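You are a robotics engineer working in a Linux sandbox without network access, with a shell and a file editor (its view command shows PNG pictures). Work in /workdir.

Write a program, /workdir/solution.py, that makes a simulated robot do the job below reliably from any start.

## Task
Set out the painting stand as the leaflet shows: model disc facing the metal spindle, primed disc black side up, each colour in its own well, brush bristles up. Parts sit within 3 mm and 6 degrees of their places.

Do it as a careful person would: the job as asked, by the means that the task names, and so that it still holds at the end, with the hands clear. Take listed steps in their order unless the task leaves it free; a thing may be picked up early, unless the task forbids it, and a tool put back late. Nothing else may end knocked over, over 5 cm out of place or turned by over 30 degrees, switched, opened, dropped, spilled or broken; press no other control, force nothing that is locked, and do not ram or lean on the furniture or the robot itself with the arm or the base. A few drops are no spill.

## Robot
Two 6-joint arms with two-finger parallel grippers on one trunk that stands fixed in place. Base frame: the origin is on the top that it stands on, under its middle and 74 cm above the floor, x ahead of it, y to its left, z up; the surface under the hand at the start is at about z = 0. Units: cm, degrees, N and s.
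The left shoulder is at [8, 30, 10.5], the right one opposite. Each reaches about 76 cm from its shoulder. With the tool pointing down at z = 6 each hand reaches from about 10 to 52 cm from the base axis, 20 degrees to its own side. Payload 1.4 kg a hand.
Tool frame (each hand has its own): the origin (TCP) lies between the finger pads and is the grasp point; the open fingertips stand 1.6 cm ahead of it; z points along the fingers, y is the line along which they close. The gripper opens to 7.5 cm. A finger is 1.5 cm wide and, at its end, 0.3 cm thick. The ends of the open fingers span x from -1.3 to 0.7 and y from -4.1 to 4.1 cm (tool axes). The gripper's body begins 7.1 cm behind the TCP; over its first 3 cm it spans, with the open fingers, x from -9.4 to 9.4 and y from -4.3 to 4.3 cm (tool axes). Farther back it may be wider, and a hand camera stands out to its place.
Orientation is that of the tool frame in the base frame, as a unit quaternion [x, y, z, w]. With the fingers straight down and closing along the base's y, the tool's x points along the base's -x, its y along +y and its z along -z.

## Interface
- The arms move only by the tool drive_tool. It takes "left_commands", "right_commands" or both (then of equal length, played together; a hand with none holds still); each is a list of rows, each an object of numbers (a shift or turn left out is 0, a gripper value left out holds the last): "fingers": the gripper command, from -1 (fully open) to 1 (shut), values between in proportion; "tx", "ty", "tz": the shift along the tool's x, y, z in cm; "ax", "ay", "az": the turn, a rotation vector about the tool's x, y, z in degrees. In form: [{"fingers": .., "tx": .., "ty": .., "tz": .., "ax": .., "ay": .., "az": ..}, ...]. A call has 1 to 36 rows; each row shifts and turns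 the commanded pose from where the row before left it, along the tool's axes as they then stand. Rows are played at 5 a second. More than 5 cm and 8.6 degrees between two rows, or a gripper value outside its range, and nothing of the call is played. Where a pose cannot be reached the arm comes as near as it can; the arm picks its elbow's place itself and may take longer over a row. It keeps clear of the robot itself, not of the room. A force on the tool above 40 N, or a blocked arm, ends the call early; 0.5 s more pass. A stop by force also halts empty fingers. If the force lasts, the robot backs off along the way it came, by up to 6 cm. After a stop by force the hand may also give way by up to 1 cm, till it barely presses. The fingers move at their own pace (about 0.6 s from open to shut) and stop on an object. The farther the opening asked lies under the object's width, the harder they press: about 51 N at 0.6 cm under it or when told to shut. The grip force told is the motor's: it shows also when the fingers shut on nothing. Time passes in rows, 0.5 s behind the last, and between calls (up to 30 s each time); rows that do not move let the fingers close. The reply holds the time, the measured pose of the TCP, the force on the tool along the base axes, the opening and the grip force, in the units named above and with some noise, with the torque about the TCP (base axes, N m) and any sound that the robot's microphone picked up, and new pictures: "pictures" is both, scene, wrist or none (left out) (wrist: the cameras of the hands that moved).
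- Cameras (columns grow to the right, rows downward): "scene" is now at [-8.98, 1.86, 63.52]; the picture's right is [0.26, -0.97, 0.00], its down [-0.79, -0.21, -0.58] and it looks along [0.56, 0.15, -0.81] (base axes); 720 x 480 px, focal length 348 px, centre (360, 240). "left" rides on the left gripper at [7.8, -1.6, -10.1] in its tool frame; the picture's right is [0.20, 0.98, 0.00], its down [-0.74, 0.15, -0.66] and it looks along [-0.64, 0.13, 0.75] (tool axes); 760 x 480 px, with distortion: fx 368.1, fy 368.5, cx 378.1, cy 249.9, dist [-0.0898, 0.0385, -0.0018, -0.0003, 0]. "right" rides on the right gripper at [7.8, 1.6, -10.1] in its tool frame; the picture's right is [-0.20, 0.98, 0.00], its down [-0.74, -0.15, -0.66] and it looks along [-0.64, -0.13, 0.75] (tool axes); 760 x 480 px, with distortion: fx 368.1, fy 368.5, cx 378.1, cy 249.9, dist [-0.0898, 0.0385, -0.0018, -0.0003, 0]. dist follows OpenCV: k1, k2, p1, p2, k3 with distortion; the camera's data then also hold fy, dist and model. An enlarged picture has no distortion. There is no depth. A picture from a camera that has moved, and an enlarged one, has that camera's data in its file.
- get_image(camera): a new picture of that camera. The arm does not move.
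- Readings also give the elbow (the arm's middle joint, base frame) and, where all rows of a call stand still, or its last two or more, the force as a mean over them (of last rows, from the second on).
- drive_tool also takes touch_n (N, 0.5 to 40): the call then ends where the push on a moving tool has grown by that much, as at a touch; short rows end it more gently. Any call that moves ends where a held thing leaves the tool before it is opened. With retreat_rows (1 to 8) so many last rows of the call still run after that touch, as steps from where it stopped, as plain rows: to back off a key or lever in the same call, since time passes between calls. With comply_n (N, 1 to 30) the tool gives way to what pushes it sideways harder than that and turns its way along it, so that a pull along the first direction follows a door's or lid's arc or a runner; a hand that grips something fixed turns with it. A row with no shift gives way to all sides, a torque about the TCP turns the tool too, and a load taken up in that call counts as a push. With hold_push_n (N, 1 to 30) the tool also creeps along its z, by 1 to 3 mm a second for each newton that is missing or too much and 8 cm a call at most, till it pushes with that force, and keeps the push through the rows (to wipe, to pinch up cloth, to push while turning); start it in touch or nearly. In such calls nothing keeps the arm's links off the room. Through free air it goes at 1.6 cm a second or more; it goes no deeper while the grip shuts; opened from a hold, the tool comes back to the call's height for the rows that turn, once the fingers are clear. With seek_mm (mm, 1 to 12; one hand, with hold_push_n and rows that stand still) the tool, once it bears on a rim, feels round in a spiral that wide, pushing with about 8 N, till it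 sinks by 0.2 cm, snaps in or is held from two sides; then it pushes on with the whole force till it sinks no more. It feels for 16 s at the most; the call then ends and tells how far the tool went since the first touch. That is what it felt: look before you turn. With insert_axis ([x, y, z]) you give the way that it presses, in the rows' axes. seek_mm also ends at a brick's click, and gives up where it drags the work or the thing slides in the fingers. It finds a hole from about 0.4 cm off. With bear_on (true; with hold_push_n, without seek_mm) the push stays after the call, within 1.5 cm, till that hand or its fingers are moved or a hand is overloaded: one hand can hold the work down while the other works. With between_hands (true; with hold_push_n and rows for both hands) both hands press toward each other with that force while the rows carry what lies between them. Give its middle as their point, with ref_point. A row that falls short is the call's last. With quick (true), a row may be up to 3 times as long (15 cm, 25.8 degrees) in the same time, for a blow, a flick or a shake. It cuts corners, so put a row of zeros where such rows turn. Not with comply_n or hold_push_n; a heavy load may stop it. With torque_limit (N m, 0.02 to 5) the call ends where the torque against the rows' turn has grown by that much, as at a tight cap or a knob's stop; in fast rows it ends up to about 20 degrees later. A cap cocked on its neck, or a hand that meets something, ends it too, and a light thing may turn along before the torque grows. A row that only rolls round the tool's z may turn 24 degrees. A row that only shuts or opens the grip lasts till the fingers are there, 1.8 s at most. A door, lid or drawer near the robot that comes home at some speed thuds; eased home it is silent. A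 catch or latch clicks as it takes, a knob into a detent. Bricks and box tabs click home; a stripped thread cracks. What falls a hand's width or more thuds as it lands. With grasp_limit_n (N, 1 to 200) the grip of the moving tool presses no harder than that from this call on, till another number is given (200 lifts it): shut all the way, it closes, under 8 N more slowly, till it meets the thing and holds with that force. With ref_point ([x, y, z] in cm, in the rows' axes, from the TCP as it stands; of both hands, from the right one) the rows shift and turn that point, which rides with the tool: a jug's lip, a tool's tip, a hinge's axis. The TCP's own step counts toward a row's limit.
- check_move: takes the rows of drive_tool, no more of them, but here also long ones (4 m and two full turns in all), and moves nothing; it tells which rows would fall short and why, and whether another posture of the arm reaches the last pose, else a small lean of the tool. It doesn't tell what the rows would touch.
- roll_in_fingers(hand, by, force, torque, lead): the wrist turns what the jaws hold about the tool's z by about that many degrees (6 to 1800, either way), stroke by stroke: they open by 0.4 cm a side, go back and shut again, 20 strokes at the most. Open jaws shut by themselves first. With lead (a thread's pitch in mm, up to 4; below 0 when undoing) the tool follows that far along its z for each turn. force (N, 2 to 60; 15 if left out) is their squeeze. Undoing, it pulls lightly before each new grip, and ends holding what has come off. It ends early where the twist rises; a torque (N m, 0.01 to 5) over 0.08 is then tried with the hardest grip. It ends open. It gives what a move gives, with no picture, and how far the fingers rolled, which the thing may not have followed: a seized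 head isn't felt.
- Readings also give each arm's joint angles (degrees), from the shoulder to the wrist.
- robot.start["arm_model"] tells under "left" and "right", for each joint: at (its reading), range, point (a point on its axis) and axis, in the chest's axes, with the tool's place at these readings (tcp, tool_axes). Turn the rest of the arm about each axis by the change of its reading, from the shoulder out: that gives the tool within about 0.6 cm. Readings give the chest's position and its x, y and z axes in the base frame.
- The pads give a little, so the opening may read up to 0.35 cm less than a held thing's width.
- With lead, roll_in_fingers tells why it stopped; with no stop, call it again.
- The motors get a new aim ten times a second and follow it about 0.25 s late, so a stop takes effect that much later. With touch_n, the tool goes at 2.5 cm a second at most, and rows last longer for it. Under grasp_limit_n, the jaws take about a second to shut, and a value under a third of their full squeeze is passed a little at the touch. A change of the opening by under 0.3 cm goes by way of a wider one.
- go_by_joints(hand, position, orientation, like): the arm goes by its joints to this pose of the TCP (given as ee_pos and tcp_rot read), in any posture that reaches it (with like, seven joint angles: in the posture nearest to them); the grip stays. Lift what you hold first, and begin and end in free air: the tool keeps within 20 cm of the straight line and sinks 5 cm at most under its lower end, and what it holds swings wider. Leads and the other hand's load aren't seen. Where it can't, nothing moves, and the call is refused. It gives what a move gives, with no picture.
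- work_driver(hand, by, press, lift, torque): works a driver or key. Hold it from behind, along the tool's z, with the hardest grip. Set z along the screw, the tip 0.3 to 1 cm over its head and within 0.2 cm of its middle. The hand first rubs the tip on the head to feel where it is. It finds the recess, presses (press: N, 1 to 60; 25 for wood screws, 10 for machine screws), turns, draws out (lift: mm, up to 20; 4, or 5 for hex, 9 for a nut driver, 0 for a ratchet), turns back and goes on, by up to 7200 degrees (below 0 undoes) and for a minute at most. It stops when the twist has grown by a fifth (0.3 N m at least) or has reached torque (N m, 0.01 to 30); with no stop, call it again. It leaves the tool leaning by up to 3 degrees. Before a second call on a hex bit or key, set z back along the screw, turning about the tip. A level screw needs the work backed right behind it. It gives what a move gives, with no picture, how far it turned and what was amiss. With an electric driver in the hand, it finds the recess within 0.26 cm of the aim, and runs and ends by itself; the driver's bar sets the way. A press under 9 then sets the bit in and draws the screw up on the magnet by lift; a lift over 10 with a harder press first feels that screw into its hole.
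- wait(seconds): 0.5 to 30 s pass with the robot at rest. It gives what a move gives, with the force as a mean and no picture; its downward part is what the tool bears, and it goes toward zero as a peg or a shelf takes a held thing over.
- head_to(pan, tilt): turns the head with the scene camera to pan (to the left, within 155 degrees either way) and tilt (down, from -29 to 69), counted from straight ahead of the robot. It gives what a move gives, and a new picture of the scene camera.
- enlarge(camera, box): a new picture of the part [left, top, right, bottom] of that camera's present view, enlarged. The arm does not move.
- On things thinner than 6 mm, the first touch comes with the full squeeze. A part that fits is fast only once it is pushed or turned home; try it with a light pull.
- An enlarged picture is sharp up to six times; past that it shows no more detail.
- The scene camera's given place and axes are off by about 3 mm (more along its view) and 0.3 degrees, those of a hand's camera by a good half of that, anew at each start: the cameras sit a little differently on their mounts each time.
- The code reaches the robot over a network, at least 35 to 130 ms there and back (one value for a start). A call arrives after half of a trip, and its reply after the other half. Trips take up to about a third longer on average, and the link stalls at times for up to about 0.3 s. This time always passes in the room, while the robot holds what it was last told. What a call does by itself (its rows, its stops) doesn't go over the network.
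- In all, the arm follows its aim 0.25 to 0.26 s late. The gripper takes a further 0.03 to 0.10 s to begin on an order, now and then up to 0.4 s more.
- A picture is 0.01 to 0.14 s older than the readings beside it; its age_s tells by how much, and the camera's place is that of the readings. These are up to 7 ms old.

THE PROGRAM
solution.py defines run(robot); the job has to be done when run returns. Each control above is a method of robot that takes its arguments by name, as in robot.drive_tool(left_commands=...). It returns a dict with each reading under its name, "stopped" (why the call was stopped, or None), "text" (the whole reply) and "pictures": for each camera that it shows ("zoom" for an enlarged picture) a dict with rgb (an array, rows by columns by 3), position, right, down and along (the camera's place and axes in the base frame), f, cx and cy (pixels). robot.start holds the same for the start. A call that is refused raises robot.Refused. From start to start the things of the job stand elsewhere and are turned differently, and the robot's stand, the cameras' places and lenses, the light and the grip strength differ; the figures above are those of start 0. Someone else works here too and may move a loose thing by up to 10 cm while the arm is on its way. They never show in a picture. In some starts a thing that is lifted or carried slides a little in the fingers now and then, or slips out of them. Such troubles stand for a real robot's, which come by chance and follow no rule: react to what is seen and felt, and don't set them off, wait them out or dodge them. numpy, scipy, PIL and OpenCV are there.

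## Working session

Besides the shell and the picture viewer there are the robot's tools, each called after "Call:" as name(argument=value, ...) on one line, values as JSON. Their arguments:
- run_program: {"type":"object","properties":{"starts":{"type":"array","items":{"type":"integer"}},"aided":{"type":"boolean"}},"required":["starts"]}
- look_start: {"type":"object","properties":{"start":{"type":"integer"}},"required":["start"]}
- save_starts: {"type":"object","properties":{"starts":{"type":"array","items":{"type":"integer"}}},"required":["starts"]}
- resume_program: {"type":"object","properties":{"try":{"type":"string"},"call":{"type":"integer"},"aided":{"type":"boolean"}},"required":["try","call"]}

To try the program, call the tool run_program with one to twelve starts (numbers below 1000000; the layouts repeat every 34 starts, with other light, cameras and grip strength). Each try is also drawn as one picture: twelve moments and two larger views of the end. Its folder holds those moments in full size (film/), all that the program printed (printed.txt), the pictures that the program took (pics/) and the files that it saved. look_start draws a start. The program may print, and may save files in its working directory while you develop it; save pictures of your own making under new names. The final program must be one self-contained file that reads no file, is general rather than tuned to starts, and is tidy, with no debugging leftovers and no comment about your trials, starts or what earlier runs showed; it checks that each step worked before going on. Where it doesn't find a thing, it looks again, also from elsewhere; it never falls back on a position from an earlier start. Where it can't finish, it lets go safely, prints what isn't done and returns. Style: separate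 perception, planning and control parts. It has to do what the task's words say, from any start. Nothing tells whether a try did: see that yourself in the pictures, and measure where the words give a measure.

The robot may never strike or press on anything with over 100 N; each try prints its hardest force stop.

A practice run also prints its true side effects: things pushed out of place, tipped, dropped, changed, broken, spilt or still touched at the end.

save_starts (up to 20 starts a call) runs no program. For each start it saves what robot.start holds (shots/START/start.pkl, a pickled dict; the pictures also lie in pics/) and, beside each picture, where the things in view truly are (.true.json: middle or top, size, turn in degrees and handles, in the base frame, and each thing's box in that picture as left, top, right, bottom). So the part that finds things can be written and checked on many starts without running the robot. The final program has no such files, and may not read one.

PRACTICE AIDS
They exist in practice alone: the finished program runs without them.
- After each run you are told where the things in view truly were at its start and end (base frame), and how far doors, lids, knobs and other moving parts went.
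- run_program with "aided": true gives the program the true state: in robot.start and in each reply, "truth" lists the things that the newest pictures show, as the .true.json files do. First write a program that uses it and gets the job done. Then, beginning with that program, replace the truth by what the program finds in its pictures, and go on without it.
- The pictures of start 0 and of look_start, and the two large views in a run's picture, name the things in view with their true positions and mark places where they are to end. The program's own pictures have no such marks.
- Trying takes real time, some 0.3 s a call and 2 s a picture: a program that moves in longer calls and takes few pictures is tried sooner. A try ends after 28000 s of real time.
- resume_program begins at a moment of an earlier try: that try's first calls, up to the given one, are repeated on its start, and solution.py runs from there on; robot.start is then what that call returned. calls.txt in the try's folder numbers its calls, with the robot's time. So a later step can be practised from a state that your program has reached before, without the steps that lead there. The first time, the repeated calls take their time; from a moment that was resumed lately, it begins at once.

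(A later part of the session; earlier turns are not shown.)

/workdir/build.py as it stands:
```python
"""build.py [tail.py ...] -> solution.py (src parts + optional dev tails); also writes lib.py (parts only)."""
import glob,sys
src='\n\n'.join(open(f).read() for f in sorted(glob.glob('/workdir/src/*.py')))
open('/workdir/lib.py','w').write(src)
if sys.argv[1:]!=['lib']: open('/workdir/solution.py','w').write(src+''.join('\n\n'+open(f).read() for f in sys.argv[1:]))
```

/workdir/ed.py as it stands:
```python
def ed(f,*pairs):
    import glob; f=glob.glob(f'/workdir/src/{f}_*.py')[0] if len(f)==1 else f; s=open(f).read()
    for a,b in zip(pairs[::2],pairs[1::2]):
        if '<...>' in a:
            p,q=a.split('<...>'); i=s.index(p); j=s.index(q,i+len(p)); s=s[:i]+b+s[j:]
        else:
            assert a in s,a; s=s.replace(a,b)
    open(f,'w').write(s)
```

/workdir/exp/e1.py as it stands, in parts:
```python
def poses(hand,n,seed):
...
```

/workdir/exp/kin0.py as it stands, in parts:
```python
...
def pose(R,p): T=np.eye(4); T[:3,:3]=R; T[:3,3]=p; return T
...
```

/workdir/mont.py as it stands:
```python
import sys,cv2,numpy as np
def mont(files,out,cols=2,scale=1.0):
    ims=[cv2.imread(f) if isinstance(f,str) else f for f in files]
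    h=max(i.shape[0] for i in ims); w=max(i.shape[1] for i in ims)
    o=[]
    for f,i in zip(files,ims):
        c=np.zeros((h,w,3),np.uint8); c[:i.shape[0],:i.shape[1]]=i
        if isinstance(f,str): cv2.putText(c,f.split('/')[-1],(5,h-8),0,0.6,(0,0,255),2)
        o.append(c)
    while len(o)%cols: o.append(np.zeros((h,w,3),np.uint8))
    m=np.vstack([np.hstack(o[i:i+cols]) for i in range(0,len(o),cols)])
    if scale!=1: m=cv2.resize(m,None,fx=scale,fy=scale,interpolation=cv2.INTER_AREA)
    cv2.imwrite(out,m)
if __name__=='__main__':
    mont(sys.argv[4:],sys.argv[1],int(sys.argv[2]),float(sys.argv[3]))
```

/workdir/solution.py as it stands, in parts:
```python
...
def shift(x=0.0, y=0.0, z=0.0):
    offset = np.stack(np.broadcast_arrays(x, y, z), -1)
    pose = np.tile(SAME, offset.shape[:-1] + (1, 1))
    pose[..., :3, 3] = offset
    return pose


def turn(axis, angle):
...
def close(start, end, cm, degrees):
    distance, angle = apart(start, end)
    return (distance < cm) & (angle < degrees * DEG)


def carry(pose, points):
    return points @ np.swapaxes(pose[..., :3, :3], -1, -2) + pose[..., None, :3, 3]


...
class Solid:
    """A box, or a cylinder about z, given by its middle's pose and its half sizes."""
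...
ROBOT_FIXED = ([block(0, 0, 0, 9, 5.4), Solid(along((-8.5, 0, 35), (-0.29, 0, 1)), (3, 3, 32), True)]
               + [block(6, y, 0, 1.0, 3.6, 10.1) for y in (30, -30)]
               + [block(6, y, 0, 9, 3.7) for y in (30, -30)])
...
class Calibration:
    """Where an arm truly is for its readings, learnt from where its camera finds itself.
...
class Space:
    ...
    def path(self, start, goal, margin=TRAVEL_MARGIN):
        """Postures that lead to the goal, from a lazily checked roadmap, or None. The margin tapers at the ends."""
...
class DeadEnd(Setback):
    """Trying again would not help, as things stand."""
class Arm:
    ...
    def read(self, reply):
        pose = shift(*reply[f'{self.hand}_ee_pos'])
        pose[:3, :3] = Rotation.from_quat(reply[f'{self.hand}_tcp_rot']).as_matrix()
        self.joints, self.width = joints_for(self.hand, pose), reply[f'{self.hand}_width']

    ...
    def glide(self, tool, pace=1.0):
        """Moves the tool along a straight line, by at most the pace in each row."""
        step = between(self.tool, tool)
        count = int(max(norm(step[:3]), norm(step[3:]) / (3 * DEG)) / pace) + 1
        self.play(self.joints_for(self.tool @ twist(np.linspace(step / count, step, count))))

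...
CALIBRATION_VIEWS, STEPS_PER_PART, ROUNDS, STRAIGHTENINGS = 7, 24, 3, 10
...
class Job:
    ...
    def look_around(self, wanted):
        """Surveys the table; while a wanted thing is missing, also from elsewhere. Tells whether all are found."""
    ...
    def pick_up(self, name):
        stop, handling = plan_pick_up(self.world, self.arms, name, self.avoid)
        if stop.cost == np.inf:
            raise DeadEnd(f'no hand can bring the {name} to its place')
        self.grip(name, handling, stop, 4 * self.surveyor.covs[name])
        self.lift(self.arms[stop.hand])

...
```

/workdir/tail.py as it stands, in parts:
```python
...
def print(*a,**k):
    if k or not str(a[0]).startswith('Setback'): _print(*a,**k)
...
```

```bash
cd /workdir && sed -n 1500,2018p solution.py
```

```text
class DeadEnd(Setback):
    """Trying again would not help, as things stand."""


class Arm:
    """One arm: its readings, what it holds, and its moves. Tool poses are true ones, in the world's axes."""

    def __init__(self, robot, hand):
        self.robot, self.hand = robot, hand
        self.joints = self.width = self.part = self.hold = self.handling = None
        self.balked = []
        self.read(robot.start)
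        self.command = tool_pose(hand, self.joints)
        self.calibration = Calibration(hand, inv(self.command) @ camera_pose(robot.start['pictures'][hand]))
        # Near the present posture, the trim makes up for where the joints come to rest, and the drift
        # for what the calibration misses.
        self.trim, self.drift = np.zeros(6), SAME

    def read(self, reply):
        pose = shift(*reply[f'{self.hand}_ee_pos'])
        pose[:3, :3] = Rotation.from_quat(reply[f'{self.hand}_tcp_rot']).as_matrix()
        self.joints, self.width = joints_for(self.hand, pose), reply[f'{self.hand}_width']

    @property
    def tool(self):
        return self.drift @ self.calibration.links(self.joints)[3]

    @property
    def part_pose(self):
        return self.tool @ inv(self.hold)

    def body(self, joints=None):
        """The arm as it stands, or in another posture."""
        frames = self.calibration.links(self.joints if joints is None else joints)
        return Balls.join([arm_body(frames), hand_body(self.hand, self.width).at(self.drift @ frames[3])])

    def load(self):
        """The solids of the part in the fingers."""
        return [solid.at(self.part_pose) for solid in SHAPES[self.part].solids] if self.part else []

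    def joints_for(self, tool):
        return self.calibration.joints_for(inv(self.drift) @ tool)

    def send(self, rows, command, posture, tolerance):
        """Plays rows that end at the command, and checks that the arm has come about to the posture."""
        try:
            reply = self.robot.drive_tool(**{f'{self.hand}_commands': rows})
        except self.robot.Refused as refusal:
            raise Balk(f'a move was refused: {refusal}') from refusal
        self.read(reply)
        self.command = command
        cut_short = reply['stopped'] or 'out of reach' in reply['text']
        aim, actual = tool_pose(self.hand, posture), tool_pose(self.hand, self.joints)
        arrived = close(aim, actual, 0.6 if cut_short else tolerance, 7)
        if cut_short or not arrived:
            self.hold_still(reply)
        if self.part and (self.width < self.handling.width - 0.5 or 'left the tool' in reply['text']):
            lost, self.part = self.part, None
            self.fingers_to(self.handling.opening)
            raise Slip(f'the {lost} slipped out of the fingers')
        if reply['stopped'] or not arrived:
            raise Balk(reply['stopped'] or f'the {self.hand} arm fell short')

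    def hold_still(self, reply):
        """Commands the measured pose, so that it is known where the next rows start."""
        self.command, self.trim = tool_pose(self.hand, self.joints), np.zeros(6)
        with suppress(self.robot.Refused):
            self.read(self.robot.go_by_joints(
                hand=self.hand, position=self.command[:3, 3].tolist(), like=reply[f'{self.hand}_joint angles'],
                orientation=Rotation.from_matrix(self.command[:3, :3]).as_quat().tolist()))

    def play(self, postures, tolerance=2.5):
        """Goes through the postures, one in each row, leading the joints by their friction and their sag."""
        lead = JOINT_TRAIL * np.tanh(np.diff([self.joints, *postures], axis=0) / (0.04 * DEG)) + self.trim
        lead -= sag(self.hand, postures, self.handling.weight if self.part else 0)
        poses = tool_pose(self.hand, np.clip(postures + lead, JOINT_LOW - 1.4 * DEG, JOINT_HIGH + 1.4 * DEG))
        for chunk in np.array_split(range(len(poses)), np.ceil(len(poses) / ROWS_PER_CALL)):
            steps = between(np.array([self.command, *poses[chunk[:-1]]]), poses[chunk]) / np.repeat([1, DEG], 3)
            rows = [dict(zip(ROW_KEYS, step)) for step in steps.tolist()]
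            try:
                self.send(rows, poses[chunk[-1]], postures[chunk[-1]], tolerance)
            except Balk:
                self.balked.append(postures[:self.reached(postures) + 2][-1])
                raise

    def reached(self, postures):
        return joint_distances(self.joints, postures).argmin()

    def follow(self, path):
        """Goes through the postures of a path, starting and ending gently. Where it is stopped, it backs off."""
        self.trim, self.drift = np.zeros(6), SAME
        fine = np.vstack([np.linspace(a, b, 300) for a, b in zip([self.joints, *path], path)])
        poses = tool_pose(self.hand, fine)
        distances, angles = apart(poses[:-1], poses[1:])
        swings = np.abs(np.diff(fine, axis=0)).max(1)
        durations = np.max([distances / (2.0 if self.part else 3.5), angles / (7 * DEG), swings / (8 * DEG)], 0)
        progress = np.r_[0, np.cumsum(durations)]
        paces = np.r_[0.3, 0.6, np.ones(int(progress[-1])), 0.5, 0.2, 0]
        marks = np.cumsum(paces) / paces.sum() * progress[-1]
        postures = np.transpose([np.interp(marks, progress, joint) for joint in fine.T])
        try:
            self.play(postures, 1.2)
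        except Balk:
            self.play(postures[self.reached(postures)::-1][:6])
            raise

    def glide(self, tool, pace=1.0):
        """Moves the tool along a straight line, by at most the pace in each row."""
        step = between(self.tool, tool)
        count = int(max(norm(step[:3]), norm(step[3:]) / (3 * DEG)) / pace) + 1
        self.play(self.joints_for(self.tool @ twist(np.linspace(step / count, step, count))))

    def settle(self, tool, tolerance, pace=1.0, point=SAME):
        """Glides there, and trims until a point that rides on the tool is within the tolerance."""
        for _ in range(4):
            self.glide(tool, pace)
            miss = apart(self.tool @ point, tool @ point)[0]
            if miss < tolerance:
                return
            self.trim = np.clip(self.trim + (self.joints_for(tool) - self.joints) / 2, -MOST_TRIM, MOST_TRIM)
        if miss > 0.5:
            raise Setback(f'the {self.hand} hand does not get to its aim')

    def fingers_to(self, opening):
        self.send([{'fingers': 1 - 2 * opening / FULL_OPENING}] * 2, self.command, self.joints, 2.5)

    def release(self):
        """Takes the strain off the joints, so that the hand doesn't spring, and opens the fingers."""
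        self.part, self.trim = None, np.zeros(6)
        self.glide(self.tool)
        self.fingers_to(self.handling.opening)


# ======================================================================================
# The job
# ======================================================================================

RAISED = np.array([0, -10, 90, 70, 0, 0]) * DEG
# Other ways to look for a missing thing: the left arm's posture (the right one's mirrors it) and the head's pan.
OTHER_LOOKS = [((-35, 0, 75, 40, 0, 0), 0), ((0, 0, 75, 60, 0, 0), -25), ((0, -35, 105, 20, 0, 0), 25)]
MIRROR = {'left': np.ones(6), 'right': np.array([-1, 1, 1, 1, -1, -1])}
FIXED = spread(0.005, 0.01)
# How far a part may have slid between the pads: not at all, a little or far, each with its credit.
SLIDES = [(spread((cm, 0.03, cm), (0.5, degrees, 0.5)), credit)
          for cm, degrees, credit in ((0.1, 0.6, 1.0), (0.4, 5, 0.88), (1.4, 17, 0.8))]
CALIBRATION_VIEWS, STEPS_PER_PART, ROUNDS, STRAIGHTENINGS = 7, 24, 3, 10
# Where a part is aimed in turn, from the middle of its place: an evenly filled spiral.
AIMS = [turn(Z, 2.4 * k) @ shift(0.075 * np.sqrt(k + (k > 0))) @ turn(Z, -2.4 * k) for k in range(18)]
LEANERS = ('brush', MODEL_DISC)


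class Job:
    def __init__(self, robot):
        self.robot, self.world = robot, World()
        self.arms = {hand: Arm(robot, hand) for hand in SIDES}
        self.surveyor = Surveyor(robot, self.world, self.arms.values())
        self.avoid = []

    # ---- Moving about

    def space(self, arm):
        other = self.arms[OTHER_HAND[arm.hand]]
        load = SHAPES[arm.part].balls.at(inv(arm.hold)) if arm.part else None
        return Space(arm, self.world.room, self.world.obstacles() + other.load(), other.body(), arm.width, load)

    def router(self, name, handling):
        return Router(self.world, self.arms, name, handling, self.avoid)

    def travel(self, arm, joints, margin=TRAVEL_MARGIN):
        if np.abs(joints - arm.joints).max() > 1.5 * DEG:
            paths = (self.space(arm).path(arm.joints, joints, room) for room in (margin, 0.3))
            path = next((path for path in paths if path is not None), None)
            if path is None:
                arm.balked.append(joints)
                raise Setback(f'the {arm.hand} arm has no free path')
            arm.follow(path[1:])

    def park(self):
        for arm in sorted(self.arms.values(), key=lambda arm: arm.part is not None):
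            self.travel(arm, PARKED)

    # ---- Looking

    def look_around(self, wanted):
        """Surveys the table; while a wanted thing is missing, also from elsewhere. Tells whether all are found."""
        self.park()
        missing = self.surveyor.survey()
        for posture, aside in OTHER_LOOKS:
            if set(missing) & set(wanted):
                missing = self.look_past_arms(missing, posture, aside)
        for spot in self.surveyor.blind_spots():
            sought = [name for name in PARTS if name in wanted and name not in self.world.poses]
            if sought and all(arm.calibration.sightings for arm in self.arms.values()):
                self.look_by_hand(sought, spot)
        self.park()
        return all(name in self.world.poses for name in wanted)

    def look_past_arms(self, names, posture, aside):
        pan, tilt = self.robot.start['head pan, tilt']
        for arm in self.arms.values() if self.world.room else ():
            joints = np.array(posture) * DEG * MIRROR[arm.hand]
            if self.space(arm).slack(joints[None])[0] > 3:
                self.travel(arm, joints, 3)
        if aside:
            self.robot.head_to(pan=pan + aside, tilt=tilt)
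        missing = self.surveyor.survey(names)
        if aside:
            self.robot.head_to(pan=pan, tilt=tilt)
            self.surveyor.take_overview()
        return missing

    def look_by_hand(self, names, spot):
        for arm in self.arms.values():
            posture = peephole(self.space(arm), spot)
            if posture is not None and not self.world.poses.keys() >= set(names):
                self.travel(arm, posture, 3)
                self.surveyor.search(self.hand_view(arm), names)
                self.travel(arm, PARKED, 2)

    def hand_view(self, arm):
        picture = self.robot.get_image(camera=arm.hand)['pictures'][arm.hand]
        arm.drift = SAME
        return View(picture, *arm.calibration.camera(arm.joints), [each.body() for each in self.arms.values()])

    def take_bearings(self, arm, view):
        """Finds the hand's true pose from its view of the stand. Tells whether the stand shows where it should."""
        stand, solids = self.world.poses['stand'], self.world.solids(['stand']) + arm.load()
        sighting = locate(view, STAND, [stand], FIXED, solids)
        if sighting.quality < 0.65 or sighting.shown < 0.1:
            return False
        unbiased = view.from_pose(sighting.camera, spread(2, 5))
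        alone = refine(unbiased, STAND, stand, FIXED, inv(sighting.camera) @ stand, solids)
        arm.calibration.learn(arm.joints, alone.camera, alone.camera_cov)
        arm.drift = sighting.camera @ inv(arm.calibration.camera(arm.joints)[0])
        return True

    def calibrate(self, arm):
        """Learns the arm's errors from its views of the stand. These count only if the stand stays put meanwhile."""
        for _ in range(ROUNDS):
            stand, arm.calibration = self.world.poses['stand'], Calibration(arm.hand, arm.calibration.given_mount)
            postures = lookouts(self.space(arm), stand, 3.5)[:80]
            while len(postures) and len(arm.calibration.sightings) < CALIBRATION_VIEWS:
                best = most_telling(arm.calibration, postures)
                with suppress(Setback):
                    self.travel(arm, postures[best], 3)
                    if not self.take_bearings(arm, self.hand_view(arm)) and self.stand_has_left(stand):
                        break
                postures = np.delete(postures, best, 0)
            if not self.stand_has_left(stand) and len(arm.calibration.sightings) == CALIBRATION_VIEWS:
                return
        raise DeadEnd(f'the {arm.hand} hand does not see the stand')

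    def stand_has_left(self, pose):
        if not self.look_around(['stand']):
            raise DeadEnd('the stand is nowhere to be seen')
        return not close(pose, self.world.poses['stand'], 0.2, 0.7)

    def stand_is_there(self):
        stand = self.world.poses['stand']
        solids = self.world.solids(['stand']) + [solid for arm in self.arms.values() for solid in arm.load()]
        sighting = locate(self.surveyor.close_up('stand', [stand]), STAND, [stand], FIXED, solids)
        return sighting.quality > 0.6 or sighting.shown < 0.1

    def measure_hold(self, arm, hand_view):
        """Finds how the part sits in the fingers, with the head's camera and the hand's. Tells whether it shows."""
        name, shape, tool, solids = arm.part, SHAPES[arm.part], arm.tool, self.world.solids()
        hand_view = hand_view.from_pose(tool @ arm.calibration.mount, spread(0.07, 0.15))
        head_view = self.surveyor.close_up(name, [arm.part_pose])
        head_view = head_view.from_pose(head_view.pose, spread_at(spread(0.08, 0.2), inv(tool) @ head_view.pose))
        findings = []
        for (slide, credit), views in product(SLIDES, permutations((hand_view, head_view))):
            pose, cov, drift, score = arm.part_pose, spread_at(slide, inv(arm.hold)), arm.drift, 0
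            for view in views:
                sighting = locate(view, shape, [pose], cov, solids)
                if sighting.quality > 0.62 and sighting.shown > 0.15:
                    pose, cov = sighting.pose, sighting.cov + spread(0.02, 0.1)
                    unslid = view.visible_edges(shape, inv(view.pose) @ arm.part_pose, solids)[2]
                    score += (sighting.quality - 0.5) * min(sighting.shown, unslid) * credit
                    if view is head_view:
                        drift = view.pose @ inv(sighting.camera) @ drift
            findings.append((score, pose, drift))
        score, pose, drift = max(findings, key=lambda finding: finding[0])
        arm.hold, arm.drift = inv(pose @ turn(Z, between(pose, arm.part_pose)[5])) @ tool, drift
        return score > 0

    def holds_as_planned(self, arm, stop, hand_view):
        """A disc is too thin to tell by the opening, so it has to show in the fingers."""
        if not self.measure_hold(arm, hand_view) and SHAPES[arm.part] is DISC:
            self.lay_aside(arm)
            raise Setback('the disc does not show in the fingers')
        return close(inv(arm.hold), inv(stop.hold), 0.5, 4)

    def in_place(self, name, cm=0.3, degrees=6):
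        if name not in self.world.poses or 'stand' not in self.world.poses:
            return False
        offset = inv(self.world.goal(name)) @ self.world.poses[name]
        return norm(offset[:3, 3]) < cm and offset[Z, Z] > np.cos(degrees * DEG)

    def seated(self, name):
        """Whether the part is in its seat, even if it leans there."""
        return self.in_place(name, 0.8, 8) if name in LEANERS else self.in_place(name)

    # ---- Handling

    def grip(self, name, handling, stop, cov):
        """Goes to the part, finds it anew from close by, and shuts the fingers on it."""
        arm, pose, solids = self.arms[stop.hand], stop.pose, self.world.solids([name])
        arm.handling, hold, backed = handling, stop.hold, shift(z=-handling.back_off)
        self.surveyor.doubt(name)
        arm.fingers_to(handling.opening)
        self.travel(arm, arm.calibration.joints_for(pose @ hold @ backed))
        self.avoid.append(pose @ hold)
        view = self.hand_view(arm)
        sighting = locate(view, SHAPES[name], [pose], cov + spread(0.12, 0.2), solids)
        if believable(sighting, name):
            pose, arm.drift = sighting.pose, sighting.camera @ inv(view.pose)
            if name in self.world.poses and not close(pose @ hold, stop.pose @ hold, 1.2, 10):
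                self.world.put(name, pose)
                raise Setback(f'the {name} lies otherwise than it seemed')
        elif view.visible_edges(SHAPES[name], inv(view.pose) @ pose, solids)[2] > 0.4:
            self.world.refuted.append(pose)
            raise Setback(f'the {name} is not where it was')
        try:
            arm.glide(pose @ hold @ backed @ shift(z=1))
            if handling.sink:
                arm.settle(pose @ hold @ shift(z=-0.4), 0.1)
                arm.glide(shift(z=-handling.sink) @ pose @ hold, 0.2)
            else:
                arm.settle(pose @ hold, 0.15)
            arm.fingers_to(0)
            if not -0.4 < arm.width - handling.width < 0.3:
                raise Setback(f'the fingers missed the {name}')
        except Setback:
            self.let_go(arm)
            raise
        self.avoid.pop()
        # The pads centre the part between them, so only the errors in their plane stay.
        arm.part, arm.hold = name, hold @ twist(between(pose @ hold, arm.tool) * (1, 0, 1, 0, 1, 0))
        self.world.poses.pop(name, None)

    @staticmethod
    def let_go(arm):
        arm.release()
        arm.glide(arm.tool @ shift(z=-arm.handling.back_off))

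    def pick_up(self, name):
        stop, handling = plan_pick_up(self.world, self.arms, name, self.avoid)
        if stop.cost == np.inf:
            raise DeadEnd(f'no hand can bring the {name} to its place')
        self.grip(name, handling, stop, 4 * self.surveyor.covs[name])
        self.lift(self.arms[stop.hand])

    def lift(self, arm):
        """Lifts the part until it is seen clear of where it was, or else puts it back."""
        pose, tool = arm.part_pose, arm.tool
        for _ in range(2):
            aims = shift(z=np.linspace(arm.handling.lift, arm.handling.rise, 4)) @ pose @ arm.hold
            postures = arm.joints_for(aims)
            free = np.isfinite(strain(postures)) & (self.space(arm).slack(postures) > 0)
            with suppress(Balk):
                arm.glide(aims[free.argmax() if free.any() else -1])
            self.measure_hold(arm, self.hand_view(arm))
            if (arm.part_pose - pose)[Z, 3] > arm.handling.rise - 0.8:
                return
        self.avoid.append(tool)
        self.touch_down(arm, pose)
        raise Setback(f'the {arm.hand} hand cannot rise from there')

    def hand_over(self, giver, stop):
        name, taker = giver.part, self.arms[OTHER_HAND[giver.hand]]
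        self.travel(giver, giver.calibration.joints_for(stop.pose @ stop.hold))
        if self.holds_as_planned(giver, stop, self.hand_view(giver)):
            self.grip(name, HANDLING[name], Stop(0, taker.hand, giver.part_pose, stop.partner), spread(0.1, (1, 1, 0)))
            self.let_go(giver)

    def put_down(self, arm, stop):
        at_goal = apart(stop.pose, self.world.goal(arm.part))[0] < 1
        self.travel(arm, arm.calibration.joints_for(shift(z=arm.handling.lift) @ stop.pose @ stop.hold))
        view = self.hand_view(arm)
        if not self.take_bearings(arm, view) and at_goal and not self.stand_is_there():
            self.world.miss(['stand'])
            raise Setback('the stand is not where it was')
        if self.holds_as_planned(arm, stop, view):
            try:
                self.touch_down(arm, self.thread(arm, stop.pose) if at_goal else stop.pose)
            except Setback:
                if arm.part:
                    arm.glide(shift(z=arm.handling.lift) @ stop.pose @ arm.hold)
                raise

    @staticmethod
    def thread(arm, pose):
        """Starts the part into its place, dipping it ever farther round the aim until the soft joints
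        tell that it no longer rests on a rim. Gives the pose to which it goes on from there."""
        mouth = shift(z=arm.handling.depth) @ pose @ arm.hold
        foot = inv(pose @ arm.hold) @ shift(z=-arm.handling.foot) @ pose
        arm.glide(shift(z=1) @ mouth)
        for aim in AIMS:
            arm.settle(shift(z=0.4) @ aim @ mouth, 0.1 if aim is AIMS[0] else 0.3, 0.4, foot)
            arm.glide(shift(z=-1.2) @ aim @ mouth, 0.3)
            if (arm.tool @ foot - mouth @ foot)[Z, 3] < -0.72:
                return aim @ pose
        raise Setback(f'the {arm.part} does not go into its place')

    def touch_down(self, arm, pose):
        """Lowers the part the last bit, until it bears on its seat, and lets go."""
        arm.settle(shift(z=0.25) @ pose @ arm.hold, 0.1 if arm.part in LEANERS else 0.3, 0.4)
        for depth in (0.2, 0.45, 0.8):
            aim = shift(z=-depth) @ pose @ arm.hold
            arm.glide(aim, 0.2)
            if (arm.tool - aim)[Z, 3] > 0.13:
                break
        self.world.put(arm.part, arm.part_pose)
        self.let_go(arm)

    def straighten(self, name):
        """Sets a part upright that leans in its seat."""
        stop = cheapest(self.router(name, HANDLING[name]).takes(self.world.poses[name], False))
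        if stop.cost == np.inf:
            raise DeadEnd(f'no hand gets at the {name}')
        self.grip(name, HANDLING[name], stop, 4 * self.surveyor.covs[name])
        self.touch_down(self.arms[stop.hand], self.world.goal(name))

    def carry_on(self, arm):
        """Brings the held part to its next stop."""
        self.travel(self.arms[OTHER_HAND[arm.hand]], PARKED)
        stop = self.router(arm.part, arm.handling).next_stop(arm.hand, arm.hold)
        if stop.cost == np.inf:
            self.lay_aside(arm)
        elif stop.partner is None:
            self.put_down(arm, stop)
        else:
            self.hand_over(arm, stop)

    def lay_aside(self, arm):
        self.travel(arm, lowest_posture(self.space(arm), SHAPES[arm.part], arm.hold))
        self.touch_down(arm, shift(z=-0.4) @ arm.part_pose)

    # ---- The whole

    def prepare(self):
        for arm in self.arms.values():
            kept = arm.joints * (1, 0, 0, 0, 0, 1)
            arm.follow([RAISED + kept, PARKED + kept, PARKED])
        if not self.look_around(['stand', 'leaflet']):
            raise DeadEnd('the stand or its leaflet is nowhere to be seen')
        self.world.fence_in()
        self.look_around(SHAPES)
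        self.world.fence_in()
        for arm in self.arms.values():
            self.calibrate(arm)

    def step_toward_place(self, name):
        """Takes the next step with a part. Tells whether it is seen in its seat."""
        carrier = next((arm for arm in self.arms.values() if arm.part), None)
        if carrier and 'stand' in self.world.poses:
            self.carry_on(carrier)
        elif not self.look_around(['stand'] if carrier else ['stand', name]):
            raise DeadEnd(f'the stand or the {name} is nowhere to be seen')
        elif not carrier and not self.seated(name):
            self.pick_up(name)
        else:
            return not carrier
        return False

    def bring(self, name):
        self.world.refuted.clear()
        for _ in range(STEPS_PER_PART):
            try:
                if self.step_toward_place(name):
                    return
            except Setback as setback:
                print(f'Setback: {setback}')
                if isinstance(setback, DeadEnd):
                    break
                if isinstance(setback, (Balk, Slip)):
                    self.surveyor.survey()
        self.clear_hands()

    def tidy_up(self):
        """Checks every part afresh and straightens those that lean, at first to well within the tolerance."""
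        for turns_left in reversed(range(STRAIGHTENINGS + 1)):
            with suppress(Setback):
                self.world.refuted.clear()
                self.surveyor.doubt(*LEANERS)
                self.look_around(['stand'])
                near_enough = 0.25 - 0.09 * turns_left / STRAIGHTENINGS
                leaning = [name for name in LEANERS if self.seated(name) and not self.in_place(name, near_enough)]
                if not leaning or not turns_left:
                    return
                self.straighten(leaning[0])

    def set_out(self):
        for _ in range(ROUNDS):
            for name in PARTS:
                if not self.seated(name):
                    self.bring(name)
            self.tidy_up()
            if all(self.seated(name) for name in PARTS):
                return

    def clear_hands(self):
        for arm in self.arms.values() if self.world.room else ():
            with suppress(Setback):
                if arm.part:
                    self.lay_aside(arm)
                self.travel(arm, PARKED)


def run(robot):
    job = Job(robot)
    try:
        job.prepare()
        job.set_out()
    except Setback as setback:
        print(f'Stopped: {setback}')
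    job.clear_hands()
    undone = [name for name in PARTS if not job.in_place(name)]
    print('Not in place: ' + ', '.join(undone) if undone else 'The stand is set out.')
```

```bash
cd /workdir; ls shots | tr '\n' ' '; ls runs | tail -30 | tr '\n' ' '; cat fin.py; cat ends.py; df -h . | tail -1
```

```text
0 1 10 11 12 13 14 15 16 17 18 19 2 20 21 22 23 24 25 26 27 28 29 3 30 31 32 4 5 6 7 8 9 024_start204 024_start206 024_start208 024_start211 024_start212 024_start213 024_start214 024_start215 024_start216 024_start220 025_start212 025_start219 025_start221 025_start223 025_start224 025_start225 025_start226 025_start227 025_start228 025_start229 026_start230 026_start231 026_start232 026_start233 026_start234 026_start235 026_start239 026_start241 026_start243 026_start252 """fin.py < lines 'start  standx standy yaw  then x y z of 9 parts'"""
import sys
from lib import *
for l in sys.stdin:
    s,*v=l.split(); v=np.array(v,float); T=inv(shift(*v[:2])@turn(Z,v[2]*DEG)); P=carry(T,v[3:].reshape(9,3))
    e=[norm(p-PARTS[n][1][:3,3]) for p,n in zip(P,PARTS)]; print(s,' '.join(f'{n[:3]} {x:.2f}' for n,x in zip(PARTS,e)),'| max %.2f'%max(e))
"""ends.py RUN start:x,y ... -> crops of the last scene picture round the stand"""
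import sys,glob,json,cv2,numpy as np
from mont import mont
ims=[]
for a in sys.argv[2:]:
    s,p=a.split(':'); p=np.r_[np.array(p.split(','),float),6]
    f=sorted(glob.glob(f'runs/{sys.argv[1]}_start{s}/pics/*_scene.png'))[-1]; c=json.load(open(f[:-3]+'json')); d=p-c['position']
    u,v=[c[k]+c['f']*(d@c[w])/(d@c['along']) for k,w in(('cx','right'),('cy','down'))]
    im=cv2.resize(cv2.getRectSubPix(cv2.imread(f),(200,170),(u,v)),None,fx=1.6,fy=1.6,interpolation=cv2.INTER_CUBIC); ims.append(cv2.putText(im,s,(4,20),0,.7,(0,0,255),2))
mont(ims,'v/m.png',5)
/dev/vda        252G   15G   68G  18% /
```

```bash
cd /workdir && export OMP_NUM_THREADS=1 && cat > /tmp/e.py <<'EOF'
import sys; sys.path.insert(0,'/workdir')
from ed import ed
ed('c',
'''        places = np.array([pose[:3, 3] for pose in self.poses.values()])
        behind_leaflet = carry(self.poses['leaflet'], np.array([(-21, 19.3, 0), (21, 19.3, 0)]))
''',
'''        poses = {**self.missed, **self.poses}
        places = np.array([pose[:3, 3] for pose in poses.values()])
        behind_leaflet = carry(poses['leaflet'], np.array([(-21, 19.3, 0), (21, 19.3, 0)]))
''',
'''    def solids(self, without=()):
        return ROBOT_FIXED''',
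'''    def make_room_for(self, name):
        """Widens the box to a part that has been moved toward its edge."""
        middle, place = self.room.pose[:3, 3], self.poses[name][:3, 3]
        low = np.minimum(middle - self.room.half, place - (3, 3, 0))
        high = np.maximum(middle + self.room.half, place + (3, 3, 0))
        self.room = Solid(shift(*(low + high) / 2), (high - low) / 2)

    def solids(self, without=()):
        return ROBOT_FIXED''')
ed('h',
'shift(0.075 * np.sqrt(k + (k > 0))) @ turn(Z, -2.4 * k) for k in range(18)]',
'shift(0.095 * np.sqrt(k + (k > 0))) @ turn(Z, -2.4 * k) for k in range(20)]',
'''        for _ in range(ROUNDS):
            stand, arm.calibration = self.world.poses['stand'], Calibration(arm.hand, arm.calibration.given_mount)
''',
'''        for _ in range(ROUNDS):
            stand, arm.calibration = self.find_stand(), Calibration(arm.hand, arm.calibration.given_mount)
''',
'''    def stand_has_left(self, pose):
        if not self.look_around(['stand']):
            raise DeadEnd('the stand is nowhere to be seen')
        return not close(pose, self.world.poses['stand'], 0.2, 0.7)
''',
'''    def find_stand(self):
        if not self.look_around(['stand']):
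            raise DeadEnd('the stand is nowhere to be seen')
        return self.world.poses['stand']

    def stand_has_left(self, pose):
        return not close(pose, self.find_stand(), 0.2, 0.7)
''',
'''    def pick_up(self, name):
''',
'''    def pick_up(self, name):
        self.world.make_room_for(name)
''',
'''            except Setback:
                if arm.part:
                    arm.glide(shift(z=arm.handling.lift)''',
'''            except Setback:
                self.avoid.append(stop.pose @ stop.hold)
                if arm.part:
                    arm.glide(shift(z=arm.handling.lift)''',
'''    except Setback as setback:
        print(f'Stopped: {setback}')''',
'''    except (Setback, robot.Refused, np.linalg.LinAlgError) as trouble:
        print(f'Stopped: {trouble}')''')
EOF
python3 /tmp/e.py && python3 build.py && python3 -c "
import ast;ast.parse(open('solution.py').read());import solution;print('ok')" && diff solution_026.py solution.py; awk 'length>120' solution.py | wc -l; python3 -m pyflakes solution.py 2>&1 | head
```

```text
ok
532,533c532,534
<         places = np.array([pose[:3, 3] for pose in self.poses.values()])
<         behind_leaflet = carry(self.poses['leaflet'], np.array([(-21, 19.3, 0), (21, 19.3, 0)]))
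---
>         poses = {**self.missed, **self.poses}
>         places = np.array([pose[:3, 3] for pose in poses.values()])
>         behind_leaflet = carry(poses['leaflet'], np.array([(-21, 19.3, 0), (21, 19.3, 0)]))
537a539,545
>     def make_room_for(self, name):
>         """Widens the box to a part that has been moved toward its edge."""
>         middle, place = self.room.pose[:3, 3], self.poses[name][:3, 3]
>         low = np.minimum(middle - self.room.half, place - (3, 3, 0))
>         high = np.maximum(middle + self.room.half, place + (3, 3, 0))
>         self.room = Solid(shift(*(low + high) / 2), (high - low) / 2)
> 
1647c1655
< AIMS = [turn(Z, 2.4 * k) @ shift(0.075 * np.sqrt(k + (k > 0))) @ turn(Z, -2.4 * k) for k in range(18)]
---
> AIMS = [turn(Z, 2.4 * k) @ shift(0.095 * np.sqrt(k + (k > 0))) @ turn(Z, -2.4 * k) for k in range(20)]
1739c1747
<             stand, arm.calibration = self.world.poses['stand'], Calibration(arm.hand, arm.calibration.given_mount)
---
>             stand, arm.calibration = self.find_stand(), Calibration(arm.hand, arm.calibration.given_mount)
1752c1760
<     def stand_has_left(self, pose):
---
>     def find_stand(self):
1755c1763,1766
<         return not close(pose, self.world.poses['stand'], 0.2, 0.7)
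---
>         return self.world.poses['stand']
> 
>     def stand_has_left(self, pose):
>         return not close(pose, self.find_stand(), 0.2, 0.7)
1845a1857
>         self.world.make_room_for(name)
1885a1898
>                 self.avoid.append(stop.pose @ stop.hold)
2014,2015c2027,2028
<     except Setback as setback:
<         print(f'Stopped: {setback}')
---
>     except (Setback, robot.Refused, np.linalg.LinAlgError) as trouble:
>         print(f'Stopped: {trouble}')
0
python3.13: No module named pyflakes
```

```bash
cd /workdir && export OMP_NUM_THREADS=1 && python3 build.py && python3 -c "
import ast;ast.parse(open('solution.py').read());import solution;print('ok')" && diff solution_026.py solution.py | grep -c '^[<>]'; cp solution.py solution_027.py; rm -rf src_v8; cp -r src src_v8; ls runs | sed 's/.*start//' | sort -n | uniq | tail -8 | tr '\n' ' '; ls runs | tail -2
```

```text
ok
29
233 234 235 236 239 241 243 252 026_start243
026_start252
```

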